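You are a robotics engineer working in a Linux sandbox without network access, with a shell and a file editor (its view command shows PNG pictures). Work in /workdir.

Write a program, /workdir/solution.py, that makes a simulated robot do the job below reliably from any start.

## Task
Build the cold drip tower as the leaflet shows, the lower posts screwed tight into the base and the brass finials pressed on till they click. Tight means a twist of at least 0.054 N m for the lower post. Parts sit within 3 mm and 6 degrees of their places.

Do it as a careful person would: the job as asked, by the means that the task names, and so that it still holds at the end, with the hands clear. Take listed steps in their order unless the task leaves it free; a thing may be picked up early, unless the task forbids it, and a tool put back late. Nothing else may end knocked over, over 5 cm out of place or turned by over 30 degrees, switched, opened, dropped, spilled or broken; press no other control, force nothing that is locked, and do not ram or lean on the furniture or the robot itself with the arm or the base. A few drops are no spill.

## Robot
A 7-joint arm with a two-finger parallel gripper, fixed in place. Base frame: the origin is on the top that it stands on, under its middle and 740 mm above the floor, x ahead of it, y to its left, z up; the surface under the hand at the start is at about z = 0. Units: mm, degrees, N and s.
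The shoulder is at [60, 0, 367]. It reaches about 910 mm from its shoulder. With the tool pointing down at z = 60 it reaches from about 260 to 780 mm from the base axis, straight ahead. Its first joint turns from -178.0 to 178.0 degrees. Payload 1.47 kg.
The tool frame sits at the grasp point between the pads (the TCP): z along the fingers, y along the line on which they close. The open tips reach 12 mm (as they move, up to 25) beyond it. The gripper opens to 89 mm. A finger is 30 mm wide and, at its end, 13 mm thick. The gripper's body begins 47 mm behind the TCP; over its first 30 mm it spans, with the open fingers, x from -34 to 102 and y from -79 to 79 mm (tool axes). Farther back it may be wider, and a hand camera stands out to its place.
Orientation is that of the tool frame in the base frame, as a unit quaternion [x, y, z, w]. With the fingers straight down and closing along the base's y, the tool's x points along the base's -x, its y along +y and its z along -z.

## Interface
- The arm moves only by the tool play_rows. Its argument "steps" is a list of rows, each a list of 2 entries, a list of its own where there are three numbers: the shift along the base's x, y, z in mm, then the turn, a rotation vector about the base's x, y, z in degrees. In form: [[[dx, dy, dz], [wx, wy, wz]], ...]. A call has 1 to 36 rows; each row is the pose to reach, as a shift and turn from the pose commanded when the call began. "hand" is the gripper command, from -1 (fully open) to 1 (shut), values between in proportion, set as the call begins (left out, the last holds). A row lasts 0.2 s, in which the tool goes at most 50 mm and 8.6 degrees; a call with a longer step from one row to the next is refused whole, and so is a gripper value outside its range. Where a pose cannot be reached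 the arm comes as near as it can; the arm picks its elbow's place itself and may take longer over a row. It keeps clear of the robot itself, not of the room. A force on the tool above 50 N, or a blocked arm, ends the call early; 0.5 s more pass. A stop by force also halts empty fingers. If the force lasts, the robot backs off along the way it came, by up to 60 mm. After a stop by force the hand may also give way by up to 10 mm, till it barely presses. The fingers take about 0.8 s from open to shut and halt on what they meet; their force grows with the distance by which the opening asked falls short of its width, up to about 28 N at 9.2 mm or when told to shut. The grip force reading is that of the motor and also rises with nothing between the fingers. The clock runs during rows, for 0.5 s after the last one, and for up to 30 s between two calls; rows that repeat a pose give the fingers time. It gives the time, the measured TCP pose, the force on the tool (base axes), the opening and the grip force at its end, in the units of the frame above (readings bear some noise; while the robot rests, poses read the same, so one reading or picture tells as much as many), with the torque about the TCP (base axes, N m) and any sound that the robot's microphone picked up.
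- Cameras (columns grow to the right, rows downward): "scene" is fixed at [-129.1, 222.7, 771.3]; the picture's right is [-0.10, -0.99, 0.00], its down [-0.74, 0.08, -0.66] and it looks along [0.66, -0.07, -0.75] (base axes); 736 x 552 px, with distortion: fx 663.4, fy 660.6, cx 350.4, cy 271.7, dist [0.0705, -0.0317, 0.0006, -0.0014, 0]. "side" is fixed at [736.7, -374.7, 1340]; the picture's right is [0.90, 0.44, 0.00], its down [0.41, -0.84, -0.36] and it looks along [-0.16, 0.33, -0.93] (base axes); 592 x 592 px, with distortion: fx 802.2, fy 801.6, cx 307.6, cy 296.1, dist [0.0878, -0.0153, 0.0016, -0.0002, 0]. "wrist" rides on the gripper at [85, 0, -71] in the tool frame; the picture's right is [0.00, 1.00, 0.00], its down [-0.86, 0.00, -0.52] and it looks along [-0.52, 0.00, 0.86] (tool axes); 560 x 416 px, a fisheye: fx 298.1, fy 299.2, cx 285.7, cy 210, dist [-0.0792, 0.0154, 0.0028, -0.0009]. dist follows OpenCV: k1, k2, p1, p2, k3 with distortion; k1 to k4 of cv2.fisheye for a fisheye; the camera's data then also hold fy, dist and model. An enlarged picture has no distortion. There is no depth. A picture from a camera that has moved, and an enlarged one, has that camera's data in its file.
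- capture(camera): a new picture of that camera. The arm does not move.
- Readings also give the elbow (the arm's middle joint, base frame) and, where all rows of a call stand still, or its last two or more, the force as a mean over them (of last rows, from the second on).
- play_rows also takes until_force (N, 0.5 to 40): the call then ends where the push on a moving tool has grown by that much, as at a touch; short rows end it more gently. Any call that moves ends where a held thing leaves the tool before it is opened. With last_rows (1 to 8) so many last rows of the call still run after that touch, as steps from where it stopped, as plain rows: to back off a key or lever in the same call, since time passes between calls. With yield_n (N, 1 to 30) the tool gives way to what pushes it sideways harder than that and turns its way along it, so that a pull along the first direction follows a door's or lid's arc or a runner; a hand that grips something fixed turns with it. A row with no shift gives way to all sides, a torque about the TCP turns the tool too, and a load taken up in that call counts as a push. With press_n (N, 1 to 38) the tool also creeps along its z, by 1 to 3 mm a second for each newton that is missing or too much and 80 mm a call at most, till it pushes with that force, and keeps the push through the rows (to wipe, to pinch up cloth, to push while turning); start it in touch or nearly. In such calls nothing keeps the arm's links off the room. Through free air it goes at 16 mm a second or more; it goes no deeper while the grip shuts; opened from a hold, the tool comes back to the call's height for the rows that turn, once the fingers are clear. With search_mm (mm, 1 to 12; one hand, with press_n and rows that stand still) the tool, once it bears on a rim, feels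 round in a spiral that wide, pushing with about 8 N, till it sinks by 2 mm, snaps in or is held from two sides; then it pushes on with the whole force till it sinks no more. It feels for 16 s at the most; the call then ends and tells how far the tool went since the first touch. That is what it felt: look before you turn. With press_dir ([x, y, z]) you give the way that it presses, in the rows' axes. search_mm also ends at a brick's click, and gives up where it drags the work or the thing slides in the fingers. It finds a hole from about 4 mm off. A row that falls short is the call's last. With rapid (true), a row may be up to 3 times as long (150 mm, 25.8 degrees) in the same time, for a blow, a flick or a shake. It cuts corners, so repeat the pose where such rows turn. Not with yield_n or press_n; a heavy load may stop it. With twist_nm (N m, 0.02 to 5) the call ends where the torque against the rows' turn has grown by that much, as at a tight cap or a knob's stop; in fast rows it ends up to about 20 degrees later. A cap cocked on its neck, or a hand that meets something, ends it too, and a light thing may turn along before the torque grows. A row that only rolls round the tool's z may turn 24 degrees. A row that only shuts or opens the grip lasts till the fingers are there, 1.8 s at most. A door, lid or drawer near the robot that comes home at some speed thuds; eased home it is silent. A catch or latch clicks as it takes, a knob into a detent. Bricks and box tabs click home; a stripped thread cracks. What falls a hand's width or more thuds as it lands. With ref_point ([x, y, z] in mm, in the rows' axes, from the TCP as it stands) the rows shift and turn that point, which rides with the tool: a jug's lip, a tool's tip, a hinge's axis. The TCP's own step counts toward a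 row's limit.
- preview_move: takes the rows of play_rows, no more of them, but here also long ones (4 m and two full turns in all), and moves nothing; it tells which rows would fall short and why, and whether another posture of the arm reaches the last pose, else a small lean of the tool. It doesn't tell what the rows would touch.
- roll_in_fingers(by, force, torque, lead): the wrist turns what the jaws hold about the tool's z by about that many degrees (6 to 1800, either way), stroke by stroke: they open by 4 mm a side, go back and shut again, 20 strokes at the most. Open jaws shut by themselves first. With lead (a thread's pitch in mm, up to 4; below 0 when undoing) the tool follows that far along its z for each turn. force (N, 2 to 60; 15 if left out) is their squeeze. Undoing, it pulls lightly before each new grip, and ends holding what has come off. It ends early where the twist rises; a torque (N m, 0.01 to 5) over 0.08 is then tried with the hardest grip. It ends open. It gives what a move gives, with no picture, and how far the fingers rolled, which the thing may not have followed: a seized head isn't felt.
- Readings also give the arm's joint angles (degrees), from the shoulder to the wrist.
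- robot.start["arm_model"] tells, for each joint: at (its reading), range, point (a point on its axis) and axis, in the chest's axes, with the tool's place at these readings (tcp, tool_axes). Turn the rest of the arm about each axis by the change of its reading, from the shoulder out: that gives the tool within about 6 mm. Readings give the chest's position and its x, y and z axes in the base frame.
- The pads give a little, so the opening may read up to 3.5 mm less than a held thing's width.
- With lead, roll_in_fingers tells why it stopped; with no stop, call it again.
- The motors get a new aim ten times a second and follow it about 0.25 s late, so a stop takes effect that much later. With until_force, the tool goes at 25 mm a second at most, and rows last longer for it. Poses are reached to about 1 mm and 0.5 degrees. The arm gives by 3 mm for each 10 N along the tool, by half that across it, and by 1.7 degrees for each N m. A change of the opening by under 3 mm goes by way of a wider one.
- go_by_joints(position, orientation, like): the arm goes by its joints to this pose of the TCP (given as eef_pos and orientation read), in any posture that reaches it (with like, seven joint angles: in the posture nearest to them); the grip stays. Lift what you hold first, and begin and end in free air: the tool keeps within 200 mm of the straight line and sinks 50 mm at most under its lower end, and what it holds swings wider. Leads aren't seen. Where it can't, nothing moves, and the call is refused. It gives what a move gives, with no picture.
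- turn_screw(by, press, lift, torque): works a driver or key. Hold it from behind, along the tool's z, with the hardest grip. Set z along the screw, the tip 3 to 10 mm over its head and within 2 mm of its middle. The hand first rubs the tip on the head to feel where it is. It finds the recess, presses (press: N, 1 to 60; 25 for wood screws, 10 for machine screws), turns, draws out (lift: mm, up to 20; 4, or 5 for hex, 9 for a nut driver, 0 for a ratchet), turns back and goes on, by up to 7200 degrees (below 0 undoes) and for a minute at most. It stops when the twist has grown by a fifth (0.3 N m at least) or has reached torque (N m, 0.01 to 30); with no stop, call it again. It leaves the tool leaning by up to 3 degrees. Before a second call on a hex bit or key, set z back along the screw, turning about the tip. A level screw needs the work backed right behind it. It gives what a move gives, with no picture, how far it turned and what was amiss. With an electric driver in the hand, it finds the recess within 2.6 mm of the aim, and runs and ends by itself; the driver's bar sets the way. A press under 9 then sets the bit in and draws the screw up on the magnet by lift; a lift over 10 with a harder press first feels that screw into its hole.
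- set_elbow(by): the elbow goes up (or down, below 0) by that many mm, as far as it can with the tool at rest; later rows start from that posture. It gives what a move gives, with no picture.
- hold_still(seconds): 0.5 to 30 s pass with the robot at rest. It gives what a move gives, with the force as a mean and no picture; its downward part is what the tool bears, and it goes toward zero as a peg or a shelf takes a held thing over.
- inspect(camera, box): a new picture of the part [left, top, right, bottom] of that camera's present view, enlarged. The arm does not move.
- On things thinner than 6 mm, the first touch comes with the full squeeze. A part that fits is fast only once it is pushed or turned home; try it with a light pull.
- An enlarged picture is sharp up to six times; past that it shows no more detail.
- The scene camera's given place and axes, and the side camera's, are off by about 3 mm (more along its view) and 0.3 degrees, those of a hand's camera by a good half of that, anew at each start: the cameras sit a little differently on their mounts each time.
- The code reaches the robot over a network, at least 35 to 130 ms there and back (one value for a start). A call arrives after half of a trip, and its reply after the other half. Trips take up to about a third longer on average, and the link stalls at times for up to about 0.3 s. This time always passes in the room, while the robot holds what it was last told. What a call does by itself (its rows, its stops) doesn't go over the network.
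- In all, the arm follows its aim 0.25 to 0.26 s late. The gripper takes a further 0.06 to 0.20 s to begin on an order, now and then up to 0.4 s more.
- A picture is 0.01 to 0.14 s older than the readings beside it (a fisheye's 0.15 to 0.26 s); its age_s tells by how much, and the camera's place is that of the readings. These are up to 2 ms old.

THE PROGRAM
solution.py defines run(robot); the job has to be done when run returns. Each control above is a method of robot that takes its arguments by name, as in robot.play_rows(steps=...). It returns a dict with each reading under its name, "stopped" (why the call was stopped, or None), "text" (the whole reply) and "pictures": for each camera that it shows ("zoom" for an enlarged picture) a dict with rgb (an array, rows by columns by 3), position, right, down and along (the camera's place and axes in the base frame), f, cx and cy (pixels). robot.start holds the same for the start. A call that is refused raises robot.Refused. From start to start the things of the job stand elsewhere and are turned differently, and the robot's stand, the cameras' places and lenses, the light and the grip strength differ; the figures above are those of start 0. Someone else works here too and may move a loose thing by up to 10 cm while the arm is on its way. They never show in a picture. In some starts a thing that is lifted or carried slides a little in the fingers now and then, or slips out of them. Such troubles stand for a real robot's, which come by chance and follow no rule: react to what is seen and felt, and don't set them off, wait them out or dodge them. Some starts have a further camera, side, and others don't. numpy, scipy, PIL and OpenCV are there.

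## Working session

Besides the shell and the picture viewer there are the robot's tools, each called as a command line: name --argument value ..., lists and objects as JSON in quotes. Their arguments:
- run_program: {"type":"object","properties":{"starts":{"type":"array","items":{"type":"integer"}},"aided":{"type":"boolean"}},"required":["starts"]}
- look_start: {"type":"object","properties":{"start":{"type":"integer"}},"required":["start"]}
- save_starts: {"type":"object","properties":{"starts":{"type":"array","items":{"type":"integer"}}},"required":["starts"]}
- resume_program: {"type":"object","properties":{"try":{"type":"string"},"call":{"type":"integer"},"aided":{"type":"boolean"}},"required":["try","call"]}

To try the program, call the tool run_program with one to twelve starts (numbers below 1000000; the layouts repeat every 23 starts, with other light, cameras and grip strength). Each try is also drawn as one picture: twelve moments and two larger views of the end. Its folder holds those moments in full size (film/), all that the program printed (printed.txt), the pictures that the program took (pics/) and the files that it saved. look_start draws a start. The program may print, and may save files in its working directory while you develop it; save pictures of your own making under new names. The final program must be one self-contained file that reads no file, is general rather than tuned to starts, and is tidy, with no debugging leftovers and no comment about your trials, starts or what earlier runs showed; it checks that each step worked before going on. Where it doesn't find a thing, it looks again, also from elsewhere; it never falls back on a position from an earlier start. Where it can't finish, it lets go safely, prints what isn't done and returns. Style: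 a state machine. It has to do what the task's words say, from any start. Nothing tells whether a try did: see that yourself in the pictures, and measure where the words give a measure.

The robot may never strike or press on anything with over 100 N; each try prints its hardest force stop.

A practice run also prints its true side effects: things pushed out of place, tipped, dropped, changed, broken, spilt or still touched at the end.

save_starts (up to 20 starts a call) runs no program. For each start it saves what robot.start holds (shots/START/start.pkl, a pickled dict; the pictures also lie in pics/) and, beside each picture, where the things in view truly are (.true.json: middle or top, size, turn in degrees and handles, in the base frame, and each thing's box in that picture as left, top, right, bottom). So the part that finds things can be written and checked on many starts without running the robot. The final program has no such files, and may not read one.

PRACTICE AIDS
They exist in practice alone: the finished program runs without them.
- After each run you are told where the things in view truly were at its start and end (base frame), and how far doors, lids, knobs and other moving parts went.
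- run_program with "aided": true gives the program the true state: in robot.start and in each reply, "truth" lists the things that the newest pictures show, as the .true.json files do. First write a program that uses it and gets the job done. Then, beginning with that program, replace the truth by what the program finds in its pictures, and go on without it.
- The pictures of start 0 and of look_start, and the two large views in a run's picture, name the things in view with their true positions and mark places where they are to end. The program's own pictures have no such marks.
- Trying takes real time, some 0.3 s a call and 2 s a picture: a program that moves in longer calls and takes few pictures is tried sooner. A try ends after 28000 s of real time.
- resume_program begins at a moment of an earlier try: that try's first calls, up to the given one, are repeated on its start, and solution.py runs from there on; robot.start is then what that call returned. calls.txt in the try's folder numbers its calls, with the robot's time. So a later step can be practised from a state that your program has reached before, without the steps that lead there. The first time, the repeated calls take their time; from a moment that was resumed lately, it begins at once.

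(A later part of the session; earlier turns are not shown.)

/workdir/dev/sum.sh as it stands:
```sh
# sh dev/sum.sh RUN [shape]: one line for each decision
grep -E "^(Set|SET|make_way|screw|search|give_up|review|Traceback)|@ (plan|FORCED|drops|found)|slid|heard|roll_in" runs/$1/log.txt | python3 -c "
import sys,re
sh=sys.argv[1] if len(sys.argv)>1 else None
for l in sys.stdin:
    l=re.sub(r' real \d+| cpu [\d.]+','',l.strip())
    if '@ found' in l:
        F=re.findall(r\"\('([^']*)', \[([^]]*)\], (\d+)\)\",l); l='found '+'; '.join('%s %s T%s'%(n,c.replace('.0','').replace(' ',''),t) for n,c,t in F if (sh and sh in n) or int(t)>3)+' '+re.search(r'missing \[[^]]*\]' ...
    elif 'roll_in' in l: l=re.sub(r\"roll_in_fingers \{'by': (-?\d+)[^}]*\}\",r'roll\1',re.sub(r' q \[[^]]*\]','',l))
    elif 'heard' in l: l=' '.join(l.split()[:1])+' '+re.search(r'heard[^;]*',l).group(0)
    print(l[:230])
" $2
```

```bash
cd /workdir; sh dev/sum.sh 038_start68 "x" | tail -n +22 | cut -c1-200 | head -70
```

```text
SETBACK carry the part left the fingers
search 7 spreader
found  missing []
@ plan spreader [ 386. -184.   22.] T0 lean 0 hold [ 0.  0. 36.] cost 2.0
@ plan upper post [ 543. -270.   61.] T0 lean 0 hold [-0.  0. 77.] cost 0.2
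@ plan upper post [ 579. -305.   61.] T0 lean 0 hold [ 0. -0. 77.] cost 0.4
@ plan upper post [ 614. -341.   62.] T0 lean 0 hold [ 0. -0. 77.] cost 0.4
@ plan narrow shelf [ 595. -579.   29.] T0 lean -45 hold [16. 41. 21.] cost 5.6
@ FORCED DROP narrow shelf [ 420. -412.  274.]
SETBACK carry the part left the fingers
search 11 narrow shelf
found narrow shelf 492,-399,77 T116; water glass 546,-483,40 T90 missing []
make_way 11 narrow shelf
@ plan water glass [ 546. -483.   40.] T90 lean 90 hold [-50.  -0.  14.] cost 3.2
search 11 narrow shelf
found narrow shelf 492,-399,77 T116; water glass 303,-41,41 T90 missing []
make_way 11 narrow shelf
@ plan finial [ 421. -514.   24.] T0 lean -15 hold [ 4. -0. 34.] cost 2.6
search 11 narrow shelf
found narrow shelf 492,-399,77 T116; water glass 303,-41,41 T90 missing []
make_way 11 narrow shelf
SETBACK make_way the narrow shelf cannot be gripped
search 11 narrow shelf
found water glass 303,-41,41 T90; narrow shelf 492,-399,77 T64; finial 422,-62,11 T57 missing []
@ plan narrow shelf [ 492. -399.   77.] T64 lean 45 hold [-16.  41.  21.] cost 3.7
@ plan finial [ 246. -331.   24.] T0 lean 0 hold [ 0.  0. 30.] cost 1.7
459 heard: snap 
@ plan finial [422. -62.  11.] T57 lean -60 hold [23.  0. 30.] cost 6.7
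505 heard: pop 
SETBACK press the finial does not click
search 13 finial
found water glass 303,-41,41 T90; finial 242,-338,21 T86 missing []
@ plan finial [ 438. -325.  229.] T0 lean 0 hold [-0. -0. 30.] cost 1.3
540 heard: snap 
@ plan finial [ 242. -338.   21.] T86 lean 30 hold [ 1.  0. 32.] cost 6.0
SETBACK carry the finial cannot be brought to its place as it is held
search 13 finial
found water glass 303,-41,41 T90; finial 360,-351,223 T92 missing []
@ plan finial [ 360. -351.  223.] T92 lean 90 hold [-21.  -0.  22.] cost 7.7
SETBACK seat the finial does not go into its seat
search 13 finial
found water glass 303,-41,41 T90 missing []
@ plan finial [ 244. -333.   26.] T0 lean 0 hold [ 0.  0. 29.] cost 1.8
SETBACK seat the finial does not go into its seat
search 13 finial
found water glass 303,-41,41 T90; finial 245,-329,23 T180 missing []
@ plan finial [ 728. -494.   23.] T0 lean 45 hold [-17.  -0.  30.] cost 12.0
806 heard: thud 
SETBACK carry the part left the fingers
search 13 finial
found water glass 303,-41,41 T90; finial 245,-329,23 T180; finial 575,-474,20 T86 missing []
@ plan finial [ 575. -474.   20.] T86 lean 90 hold [-21.   0.  22.] cost 8.5
835 heard: snap 
make_way 14 finial
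@ plan finial [ 245. -329.   23.] T180 lean -90 hold [ 3.  0. 22.] cost 8.3
search 14 finial
found water glass 303,-41,41 T90; finial 245,-330,21 T88 missing []
@ plan finial [ 245. -330.   21.] T88 lean -90 hold [21.  0. 22.] cost 7.0
891 heard: snap 
@ plan valve [ 675. -341.   35.] T0 lean 15 hold [-11.  -0.  58.] cost 2.9
@ plan water glass [303. -41.  41.] T90 lean 60 hold [-63.   0.  43.] cost 3.1
@ FORCED DROP water glass [303. -40.  85.]
SETBACK lift the part left the fingers
search 16 water glass
found water glass 302,-47,40 T90 missing []
@ plan water glass [302. -47.  40.] T90 lean -45 hold [43.  0. 50.] cost 3.5
@ plan lid [ 680. -443.   25.] T0 lean 15 hold [-6. -0. 43.] cost 4.0
review None False
```

```bash
cd /workdir && wc -l src/*.py && cat src/4_machine.py
```

```text
   477 src/1_geometry.py
   690 src/2_vision.py
   331 src/3_planning.py
   588 src/4_machine.py
  2086 total
# ------------------------------------------------------------------------------------------------
# The job
# ------------------------------------------------------------------------------------------------

# Where the hand's camera goes and what it looks at, from the foot of the base.
BASE_VIEWS = [((-120, 0, 290), (0, 0, 20)), ((60, -130, 260), (0, 0, 20)), ((40, 140, 280), (0, 0, 20))]
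SURVEY_VIEWS = [((-140, -30, 390), (-240, 30, 0)), ((-200, 230, 390), (-250, 180, 0)),
                ((0, 230, 390), (0, 180, 0)), ((180, 210, 390), (250, 180, 0)),
                ((200, -30, 390), (260, 20, 0)), ((30, -50, 390), (0, 40, 0))]
EVERYWHERE = (np.array([[-90, -90, 100], [90, 90, 330]]), WORK_SPACE)  # on the tower, and on the table
SEAT_SEARCH = [transform(turn(Z, 137.5 * k), 0.45 * np.sqrt(max(0, k - 1)) * X) for k in range(30)]
SETBACKS_PER_STEP = 10
THREAD_LEAD = 1.25


class Setback(Exception):
    """Something did not go as planned."""


class Refusal(Setback):
    """The robot would not do as it was asked."""


def eased(pose_at, step, swing):
    """Runs of poses from pose_at(0) to pose_at(1) that start and end gently, within a row's limits."""
    shares = np.linspace(0, 1, 41)
    poses = [pose_at(share) for share in shares]
    moves = norm(np.reshape([twist(a, b) for a, b in zip(poses, poses[1:])], (-1, 2, 3)), axis=2)
    effort = np.r_[0, np.cumsum(np.max(moves / [step, swing], 1) + 1e-6)]
    runs = int(effort[-1] / 23) + 1
    time = np.linspace(0, 1, int(1.5 * effort[-1] / runs) + 3)[1:]
    return [[pose_at(share) for share in
             np.interp((run + time ** 2 * (3 - 2 * time)) * effort[-1] / runs, effort, shares)]
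            for run in range(runs)]


class Arm:
    """The robot's controls in terms of poses."""

    def __init__(self, robot):
        self.robot, self.lens, self.width = robot, Lens(), None
        self.clicked = self.popped = False  # whether a finial has been heard to go on, or to come off
        self.read(robot.start)
        self.aim = self.tool
        self.fisheye = robot.start["pictures"]["wrist"]
        self.camera = inv(self.tool) @ View(self.fisheye, self.lens).given

    @property
    def stance(self):
        return Stance(0, self.aim, self.posture)

    def read(self, reply):
        self.tool = shift(reply["eef_pos"])
        self.tool[:3, :3] = Rotation.from_quat(reply["orientation"]).as_matrix()
        self.posture, self.opening = np.array(reply["joint angles"]), reply["opening"]
        self.stopped, self.text = reply.get("stopped"), reply.get("text", "")
        self.clicked |= bool(re.search("heard:.*(snap|click)", self.text))
        self.popped |= bool(re.search("heard:.*pop", self.text))

    def call(self, control, **arguments):
        try:
            reply = getattr(self.robot, control)(**arguments)
        except self.robot.Refused as refusal:
            raise Refusal(f"{control} was refused: {refusal}") from None
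        if "eef_pos" in reply:
            self.read(reply)
        return reply

    def holds(self):
        return self.width is not None and self.opening > 2.5

    def moved(self, goal, may_touch=False):
        """Checks how the last call ended, and tells whether that was at a touch."""
        self.aim = self.tool if self.stopped else goal
        if self.width is not None and abs(self.opening - self.width) > 4:
            self.width = self.opening
            raise Setback("the part slid in the fingers" if self.holds() else "the part left the fingers")
        if self.stopped and not (may_touch and "as much as was asked" in self.stopped):
            raise Setback(self.stopped)
        if "leant on" in self.text and self.width is None:
            raise Setback("the arm touched something")
        return bool(self.stopped)

    def play(self, poses, **options):
        steps = [twist(self.aim, pose).reshape(2, 3).tolist() for pose in poses]
        self.call("play_rows", steps=steps, **options)
        return self.moved(poses[-1], "until_force" in options)

    def line(self, goal, step=25):
        start, change = self.aim, twist(self.aim, goal)
        for poses in eased(lambda share: twisted(start, share * change), step, 6):
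            self.play(poses)

    def feel(self, goal, force, step=2.5):
        """Goes slowly to the goal, or till it meets that force. Tells whether it did."""
        change = twist(self.aim, goal)
        count = min(36, 1 + int(norm(change[:3]) / step))
        return self.play([twisted(self.aim, change * (i + 1) / count) for i in range(count)], until_force=force)

    def swing(self, posture):
        goal = link_poses(posture)[-1]
        self.call("go_by_joints", position=goal[:3, 3].tolist(), like=posture.tolist(),
                  orientation=Rotation.from_matrix(goal[:3, :3]).as_quat().tolist())
        self.moved(goal)

    def open(self, opening):
        self.width = None
        self.play([self.aim] * 2, hand=float(np.clip(1 - 2 * opening / FULL_OPENING, -1, 1)))

    def shut(self, width):
        """Shuts the fingers, and tells whether they met something of that width."""
        self.play([self.aim] * 4, hand=1)
        self.width = self.opening if abs(self.opening - width + 1) < 4 else None
        return self.holds()

    def roll(self, degrees, torque):
        """Screws the post between the fingers, and tells whether the twist rose to the torque."""
        self.width = None
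        self.call("roll_in_fingers", by=degrees, torque=torque, force=15, lead=THREAD_LEAD * np.sign(degrees))
        self.aim = self.tool
        if "hold nothing" in self.text:
            raise Setback("the post is not between the fingers")
        return "rose to the torque" in self.text

    def look(self, target, radius):
        """A sharp view, from the hand's camera, of what lies within the radius of the target."""
        self.call("hold_still", seconds=0.8)
        lens, (height, width) = self.fisheye, self.fisheye["rgb"].shape[:2]
        local = transform(inv(self.tool @ self.camera), target)
        angle = np.radians(angle_between(local, Z))
        angle *= 1 + np.dot(lens["dist"], angle ** np.array([2, 4, 6, 8]))
        half = np.clip(lens["f"] * np.arctan(radius / norm(local)), 36, height / 2 - 1)
        middle = np.clip(lens["f"] * angle * unit(local[:2]) + [lens["cx"], lens["cy"]],
                         half, [width - half, height - half])
        reply = self.call("inspect", camera="wrist", box=[int(edge) for edge in (*middle - half, *middle + half)])
        return View(reply["pictures"]["zoom"], self.lens, self.tool, self.opening)

    def overview(self):
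        height, width = self.robot.start["pictures"]["scene"]["rgb"].shape[:2]
        return View(self.call("inspect", camera="scene", box=[0, 0, width, height])["pictures"]["zoom"], Lens())


class Builder:
    """The state machine. Each state is a method that returns the next, or None at the end."""

    def __init__(self, robot):
        self.arm, self.scene = Arm(robot), None
        self.index, self.setbacks = None, Counter()  # the leaflet's step, and each step's setbacks
        self.body = self.plan = self.hold = None  # the part at hand, and its pose in the tool frame
        self.places = self.place = None  # where that part may go, and where it is going
        self.aside, self.shifted = False, []  # whether it only goes aside, and what has gone aside
        self.last_seen = None  # where to look first for a part that has gone astray
        self.glimpsed = []  # the small parts that seem to lie askew, but have been seen only from afar
        self.sweeps = Counter()  # how often all the table has been looked at in each step

    def run(self):
        state = self.find_board
        while state:
            try:
                state = state()
            except Setback as setback:
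                print(f"Setback in {state.__name__}: {setback}")
                self.setbacks[self.index] += 1
                state = self.recover if self.setbacks[self.index] <= SETBACKS_PER_STEP + 1 else self.give_up

    # Helpers

    @property
    def step(self):
        return STEPS[self.index]

    def obstacles(self):
        return self.scene.obstacles(self.body if self.arm.holds() else None)

    def balls(self):
        """Balls that fill the hand and what it holds, in the tool frame."""
        hand = hand_balls(self.arm.opening)
        return np.r_[hand, carried(self.hold, self.body.shape.skin)] if self.arm.holds() else hand

    def route_to(self, stance):
        return stance and plan_route(self.arm.posture, stance, self.balls(), self.obstacles(), self.arm.holds())

    def go(self, route, opening=None):
        """Takes the arm along the route, with what it holds, and there sets the fingers' opening."""
        if not route:
            raise Setback("there is no clear way")
        for waypoint, by_rows in route:
            try:
                if by_rows:
                    self.arm.line(waypoint.tool, 30)
                else:
                    self.arm.swing(waypoint.posture)
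            except Refusal:
                self.scene.shunned.append(Body(Block((0, 0, 0)), link_poses(waypoint.posture)[5]))
                raise
        if opening and abs(opening - self.arm.opening) > 3:
            self.arm.open(opening)

    def views_from(self, sights, radius, upright=False):
        """Views along those of the sights, each an eye and a target, that the hand can get to."""
        arm, views = self.arm, []
        for eye, target in sights:
            stances = plan_view(eye, target, arm.camera, self.obstacles(), arm.posture, upright)
            route = first(self.route_to(stance) for stance in stances)
            if route:
                self.go(route, FULL_OPENING)
                views.append(arm.look(target, radius))
        if len(views) < 2:
            raise Setback("the camera cannot be taken to where it should look from")
        return views

    def views_of(self, layout, radius, upright=False):
        raised = np.array([0.35 * self.scene.tower_height() * Z, 0 * Z])
        return self.views_from([transform(self.scene.base.pose, pair + raised) for pair in layout], radius, upright)

    def views_round(self, target, radius, height, spread, count=3):
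        """Views of the target from all round; after each setback they are taken from other sides."""
        about = self.scene.base.pose @ turn(Z, 37 * max(0, self.setbacks[self.index] - 1))
        eyes = target + height * Z - spread * circle(count) @ about[:3, :3].T
        return self.views_from([(eye, target) for eye in eyes], radius)

    def table_views(self):
        """Views of all the table; each further time in a step they are taken from other places."""
        before = self.sweeps[self.index]
        self.sweeps[self.index] += 1
        aside = transform(turn(Z, 137 * (before - 1)), -80 * min(before, 1) * Y)
        return self.views_of(np.add(SURVEY_VIEWS, [aside, aside / 2]), 225)

    def tower_views(self):
        top = self.scene.tower_height()
        middle = transform(self.scene.base.pose, top / 2 * Z)
        return self.views_round(middle, 110 + top / 3, 200 + top / 6, 250, 4)

    def check_tower(self, views):
        """Tells whether the views show the tower whole. A step whose part is found elsewhere is taken back."""
        scene, further = self.scene, []
        for index, body in sorted(scene.placed.items(), reverse=True):
            if scene.lies_open(index) and not is_seated(Body(body.shape, body.pose), views, scene.obstacles(body)):
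                further = further or self.table_views()
                finder = Finder(views + further, scene, scene.inlays + scene.parts(body))
                found = first(finder.find([body.shape], region, SURE) for region in EVERYWHERE)
                if found and not scene.in_seat(found[0], index):
                    del scene.placed[index]
                    scene.loose += found
        return not further

    def withdraw(self):
        """Takes the open fingers off the part."""
        arm = self.arm
        way = retreat(arm.stance, arm.opening, self.scene.obstacles(), -NEAR)
        arm.line(way[0].tool if way else shift(30 * unit(Z - arm.aim[:3, 2])) @ arm.aim, 12)
        arm.line(way[1].tool if way else shift(40 * Z) @ arm.aim, 22)

    def see_hold(self):
        """Looks how the part lies in the fingers now, and tells whether it is seen there."""
        arm, shape = self.arm, self.body.shape
        expected = arm.tool @ self.hold
        view = arm.look(Body(shape, expected).centre, 1.1 * shape.size + 10)
        score, body = find_held(shape, expected, arm.tool, view, [self.scene.base, *self.scene.placed.values()])
        if score > CLOSE_SCORE[shape.material]:
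            self.hold = inv(arm.tool) @ body.pose
        return score > CLOSE_SCORE[shape.material]

    def doubt(self, body):
        """Notes that the body has to be found afresh."""
        self.scene.doubt(body)
        self.last_seen = body.centre

    def see_part(self):
        """Looks whether the part still is where it was seen, and sets its pose afresh."""
        body, scene = self.body, self.scene
        view = self.arm.look(body.centre, 1.15 * body.shape.size + 10)
        if not still_there(body, view, scene.obstacles(body), 1 - 0.3 * ramp(len(scene.tried), 2, 5)):
            self.doubt(body)
            raise Setback(f"the {body.shape.name} is not where it was seen")

    def put_stance(self):
        return best_put(self.body, self.hold, self.arm.opening, self.places, self.obstacles(), self.arm.posture, -0.5)

    def height_over_place(self):
        return (self.arm.tool @ self.hold)[2, 3] - self.place[2, 3]

    def settle(self, body):
        """Notes that the part at hand now stands there on its own."""
        self.scene.loose.remove(self.body)
        self.scene.loose.append(body)
        self.body, self.last_seen = body, body.centre

    def let_go(self, body):
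        self.arm.open(self.arm.opening + 9)
        self.settle(body)
        self.withdraw()

    def lower_anywhere(self):
        """Lowers what the hand holds till it bears on something, and lets go."""
        while self.arm.aim[2, 3] > 0 and not self.arm.feel(shift(-100 * Z) @ self.arm.aim, 3):
            pass
        self.let_go(Body(self.body.shape, self.arm.tool @ self.hold))

    # States

    def find_board(self):
        """Finds the board in the scene camera, and failing that from other places as well."""
        arm, views = self.arm, []
        for bearing in (None, -15, -55, 25):
            if bearing is not None:
                arm.line(shift(max(0, 330 - arm.aim[2, 3]) * Z) @ arm.aim)
                lookout = turn(Z, bearing) @ shift([400, 0, 330]) @ turn(Y, 160) @ turn(Z, 180)
                arm.swing(stances_for(lookout, STAND, arm.posture)[0].posture)
                views.append(arm.look(transform(lookout, 350 * Z - 70 * X), 270))
            views.append(arm.overview())
            score, base = find_board(views)
            if score > 0.45:
                self.scene = Scene(base)
                return self.survey
        raise Setback("the board is not to be seen")

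    def survey(self):
        """Measures the base, learns how the hand's camera sits, and finds all that is on the table."""
        scene, lens = self.scene, self.arm.lens
        close, wide = self.views_of(BASE_VIEWS, 110, upright=True), self.table_views()
        lens.board_colour = board_colour(wide, scene.base)
        base = measure_base(scene, close, wide)
        if base is None:
            raise Setback("the base is not where it seemed to be")
        leaflet = find_leaflet(wide, base)
        scene = self.scene = Scene(base, leaflet, find_cloth(wide, base, leaflet))
        scene.take_stock(wide + close, [WORK_SPACE], FAIR)
        if scene.missing():
            scene.take_stock(wide + close + self.table_views(), [WORK_SPACE], FAIR)
        self.glimpsed = [body for body in scene.loose if body.shape.material == BRASS and body.axis[2] < 0.9998]
        return self.choose

    def choose(self):
        """Picks the leaflet's next step, a part for it, and a way to bring that to its seat."""
        scene, arm = self.scene, self.arm
        unsure = first(body for body in scene.loose if body in self.glimpsed)
        if unsure:
            self.doubt(unsure)
            return self.search
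        if arm.popped:
            scene.loose += [scene.placed.pop(i) for i in list(scene.placed) if STEPS[i].shape is FINIAL]
            arm.popped = False
        self.index = next((i for i in range(len(STEPS)) if i not in scene.placed), None)
        if self.index is None:
            return self.review
        shape, self.aside = self.step.shape, False
        bodies = [body for body in scene.loose if body.shape is shape]
        if not bodies:
            raise Setback(f"no {shape.name} has been found")
        seated = [body for body in bodies if scene.in_seat(body, self.index)]
        if seated and shape not in (LOWER, FINIAL):
            self.body = seated[0]
            return self.verify
        self.places = turned_places(shape, scene.seat(self.index) @ shift(self.step.short * Z))
        plans = [plan_transfer(body, self.places, scene, arm.posture, exact=True) for body in seated or bodies]
        self.plan = cheapest(filter(None, plans))
        return self.approach if self.plan else self.make_way

    def make_way(self):
        """Sets the part down so that it can be gripped better, or else moves a neighbour aside."""
        scene, self.aside = self.scene, True
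        self.setbacks[self.index] += 1
        part = next(body for body in scene.loose if body.shape is self.step.shape)
        options = [(part, False)] if part.shape in STEADY else []
        options += [(part, True)] if part.axis[2] < 0.8 else []
        ends = np.array([part.centre, scene.seat(self.index)[:3, 3]])
        gaps = {body: norm(ends - body.centre, axis=1).min() - body.shape.size - part.shape.size
                for body in scene.loose if body is not part and body not in self.shifted}
        options += [(body, body.shape not in STEADY) for body in sorted(gaps, key=gaps.get)[:3] if gaps[body] < 90]
        for body, lying in options if self.setbacks[self.index] <= SETBACKS_PER_STEP else ():
            self.places = spare_places(body, scene, lying)
            self.plan = plan_transfer(body, self.places, scene, self.arm.posture, exact=False)
            if self.plan:
                return self.approach
        self.doubt(part)
        raise Setback(f"the {part.shape.name} cannot be gripped")

    def approach(self):
        """Goes to just short of the part, and looks whether it still is where it was seen."""
        plan, body = self.plan, self.plan.body
        self.body, self.last_seen = body, body.centre
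        self.scene.tried.append(body.pose @ inv(plan.hold))
        if self.arm.opening > plan.grip.opening:
            self.arm.open(plan.grip.opening)
        self.go(self.route_to(plan.hover), plan.grip.opening)
        self.see_part()
        self.arm.line(shift(plan.back) @ body.pose @ inv(plan.hold), 22)
        self.see_part()
        return self.grasp

    def grasp(self):
        arm, body, plan = self.arm, self.body, self.plan
        tool = body.pose @ inv(plan.hold)
        if arm.feel(tool, 5, 5):
            if norm(arm.tool[:3, 3] - tool[:3, 3]) > 3:
                raise Setback(f"the fingers met something on their way to the {body.shape.name}")
            arm.line(shift(0.8 * unit(plan.back)) @ arm.aim)
        if not arm.shut(plan.grip.width):
            arm.open(plan.grip.opening)
            raise Setback(f"the fingers missed the {body.shape.name}")
        landing = transform(inv(arm.tool), tool[:3, 3])
        self.hold, arm.clicked = shift(landing * [1, 0, 1]) @ plan.hold, False
        if not self.aside and self.scene.in_seat(body, self.index):
            self.place = self.scene.seat(self.index)
            return self.screw if body.shape is LOWER else self.press
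        return self.lift

    def lift(self):
        """Takes the part out of where it lies, away from the table's edge, and up over the other parts."""
        arm, body, base = self.arm, self.body, self.scene.base
        balls, obstacles = self.balls(), self.obstacles()
        at_edge = base.local(arm.aim[:3, 3])[1] < TABLE[0, 1] + 80 and arm.aim[2, 3] < 100
        low = at_edge and way_out(arm.stance, balls, obstacles, [Z], 18, -1)
        inward = (base.pose @ turn(Z, np.array([0, 25, -25, 50, -50])))[:, :3, 1] + 0.2 * Z
        inland = low and way_out(low, balls, obstacles, inward, 90, 3)
        if inland:
            arm.line(low.tool, 10)
            arm.line(inland.tool, 20)
        else:
            directions = [Z, body.axis * np.sign(body.axis[2]), *leaning_axes(Z, 30, 8), *leaning_axes(Z, 75, 8)]
            lifted = way_out(arm.stance, balls, obstacles, directions, 40, -NEAR)
            arm.line(lifted.tool if lifted else shift(40 * Z) @ arm.aim, 10)
        lowest = carried(arm.aim, balls)[:, 2].min()
        raised = lowest < 90 and way_out(arm.stance, balls, obstacles, [Z], 105 - lowest, 3)
        if raised:
            arm.line(raised.tool)
        return self.carry

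    def carry(self):
        """Brings the part to just over its place, and there looks how it lies in the fingers."""
        arm, height = self.arm, 35 if self.aside else self.step.entry - self.step.short + 22
        for _ in range(3):
            put = self.put_stance()
            if not put:
                break
            self.place = put.tool @ self.hold
            self.go(self.route_to(stance_after(put, shift(height * Z) @ put.tool, self.obstacles())))
            if not self.see_hold() and not self.aside:
                raise Setback(f"the {self.body.shape.name} is not seen in the fingers")
            tool = self.place @ inv(self.hold)
            room = clearance(carried(tool, hand_balls(arm.opening + 4)), self.obstacles()) > -1
            if room and np.abs(twist(put.tool, tool)).max() < 8:
                return self.set_down if self.aside else self.seat
        raise Setback(f"the {self.body.shape.name} cannot be brought to its place as it is held")

    def seat(self):
        """Lowers the part into its seat; where it lands on the rim, tries again all round."""
        arm, step = self.arm, self.step
        beyond, arm.clicked = 0 if step.shape is FILTER else 3.5, False
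        for attempt, offset in enumerate(SEAT_SEARCH):
            goal = shift(offset) @ self.place @ inv(self.hold)
            arm.line(shift((step.entry - step.short + 4) * Z) @ goal, 10)
            arm.feel(shift(-beyond * Z) @ goal, 4)
            if attempt % 8 == 0 and self.height_over_place() > 3 and not arm.clicked:
                self.see_hold()
            if self.height_over_place() < {FINIAL: 6, WIDE: 8, NARROW: 8}.get(step.shape, 3):
                return {LOWER: self.screw, FINIAL: self.press}.get(step.shape, self.release)
        raise Setback(f"the {step.shape.name} does not go into its seat")

    def press(self):
        """Presses the finial on till it clicks. One that does not give at all has clicked before."""
        arm = self.arm
        for force in (8, 14, 20):
            if not arm.clicked:
                arm.feel(shift(-(5 + force / 3) * Z) @ arm.aim, force, 1.5)
        if not arm.clicked and self.height_over_place() > 1.5:
            raise Setback("the finial does not click")
        return self.release

    def screw(self):
        """Screws the lower post in till it is tight, holding it from straight above."""
        arm, scene = self.arm, self.scene
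        post = Body(LOWER, self.place)
        if angle_between(self.hold[:3, 2], -Z) > 2 or norm(transform(self.hold, 90 * Z)[:2]) > 1.5:
            self.let_go(post)
            self.go(self.route_to(plan_screwing(post, scene.obstacles(), arm.posture)), 28)
            if arm.feel(shift(-60 * Z) @ arm.aim, 5, 5):
                raise Setback("the fingers met something on their way to the post")
        else:
            self.settle(post)
        if not any(arm.roll(1500, 0.08) for _ in range(3)) or not any(arm.roll(90, 0.11) for _ in range(2)):
            raise Setback("the post does not come tight")
        post.pose = scene.seat(self.index)
        self.withdraw()
        return self.verify

    def release(self):
        self.let_go(Body(self.step.shape, self.place @ shift(-self.step.short * Z)))
        return self.verify

    def verify(self):
        """Looks whether the part sits in its seat: from here, and in doubt from all round."""
        body, scene = self.body, self.scene
        views = [self.arm.look(body.centre, 1.15 * body.shape.size + 10)]
        if not is_seated(body, views, scene.obstacles(body)):
            views = self.views_round(body.centre, body.shape.size + 25, 220, 170)
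            if not is_seated(body, views, scene.obstacles(body)):
                self.doubt(body)
                raise Setback(f"the {body.shape.name} does not sit in its seat")
        scene.loose.remove(body)
        scene.placed[self.index], scene.shunned, scene.tried = body, [], []
        return self.choose

    def set_down(self):
        """Sets the part down out of the way and lets go of it."""
        arm = self.arm
        goal = self.place @ inv(self.hold)
        arm.line(shift(30 * Z) @ goal, 10)
        arm.feel(shift(-6 * Z) @ goal, 2)
        self.let_go(Body(self.body.shape, arm.tool @ self.hold))
        self.shifted.append(self.body)
        return self.search

    def search(self):
        """Looks round where a part was last seen, and then wherever else a missing one may be."""
        scene, views, round_tower = self.scene, [], []
        if self.setbacks[self.index] > SETBACKS_PER_STEP:
            return self.give_up
        spot = None if self.last_seen is None else scene.base.local(self.last_seen) * [1, 1, 0]
        if spot is not None and norm(spot) < 130 and scene.placed:
            round_tower = self.tower_views()
            scene.take_stock(round_tower, EVERYWHERE, SURE)
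        elif spot is not None:
            height = max(290, scene.tower_height() + 320 - norm(spot))
            views = self.views_round(transform(scene.base.pose, spot + 20 * Z), 150, height, 120)
            scene.take_stock(views, [np.clip(spot + [[-140, -140, -99], [140, 140, 199]], *WORK_SPACE)], SURE)
        if scene.missing():
            views += self.table_views()
            scene.take_stock(views, [WORK_SPACE], SURE)
        if scene.missing() and not round_tower:
            round_tower = self.tower_views()
            scene.take_stock(round_tower, EVERYWHERE, SURE)
        if self.index is not None and self.step.shape in scene.missing():
            fallen_in = Body(self.step.shape, scene.seat(self.index))
            scene.loose += [fallen_in] * is_seated(fallen_in, round_tower, scene.obstacles())
        if scene.missing():
            scene.take_stock(views + round_tower, EVERYWHERE, FAIR, gate=0.12)
        if round_tower:
            self.check_tower(round_tower)
        self.last_seen = None
        return self.choose

    def recover(self):
        """After a setback: frees the hand without harm, then looks at the table afresh."""
        arm, scene = self.arm, self.scene
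        if scene is None or scene.unseen:
            return self.find_board
        if arm.holds():
            self.see_hold()
            self.aside, shape = True, self.body.shape
            spare = [spare_places(self.body, scene, lying) for lying in (False, True) if lying or shape in STEADY]
            for self.places in [*spare[:-1], turned_places(shape, self.body.pose), spare[-1]]:
                if self.put_stance():
                    return self.lift
            self.lower_anywhere()
        elif arm.width is not None:
            self.last_seen = arm.tool[:3, 3]
            scene.doubt(self.body)
            arm.open(8)
        if clearance(carried(arm.aim, hand_balls(arm.opening)), scene.obstacles()) < 25:
            self.withdraw()
        return self.search

    def review(self):
        """Looks at the finished tower from all round, and goes back for any part that has come off."""
        if not self.check_tower(self.tower_views()):
            self.last_seen = None
            raise Setback("a part of the tower is not seen in its seat")
        return self.choose if self.arm.popped else self.finish

    def finish(self):
        print("The tower is built.")

    def give_up(self):
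        """Lets go safely and tells what is left."""
        try:
            if self.arm.holds():
                self.lower_anywhere()
        except Setback as setback:
            print(f"The hand could not be cleared: {setback}")
        placed = self.scene.placed if self.scene else {}
        left = [step.shape.name for i, step in enumerate(STEPS) if i not in placed]
        print("Not done:", ", ".join(left) or "the last look at the finished tower")


def run(robot):
    Builder(robot).run()
```

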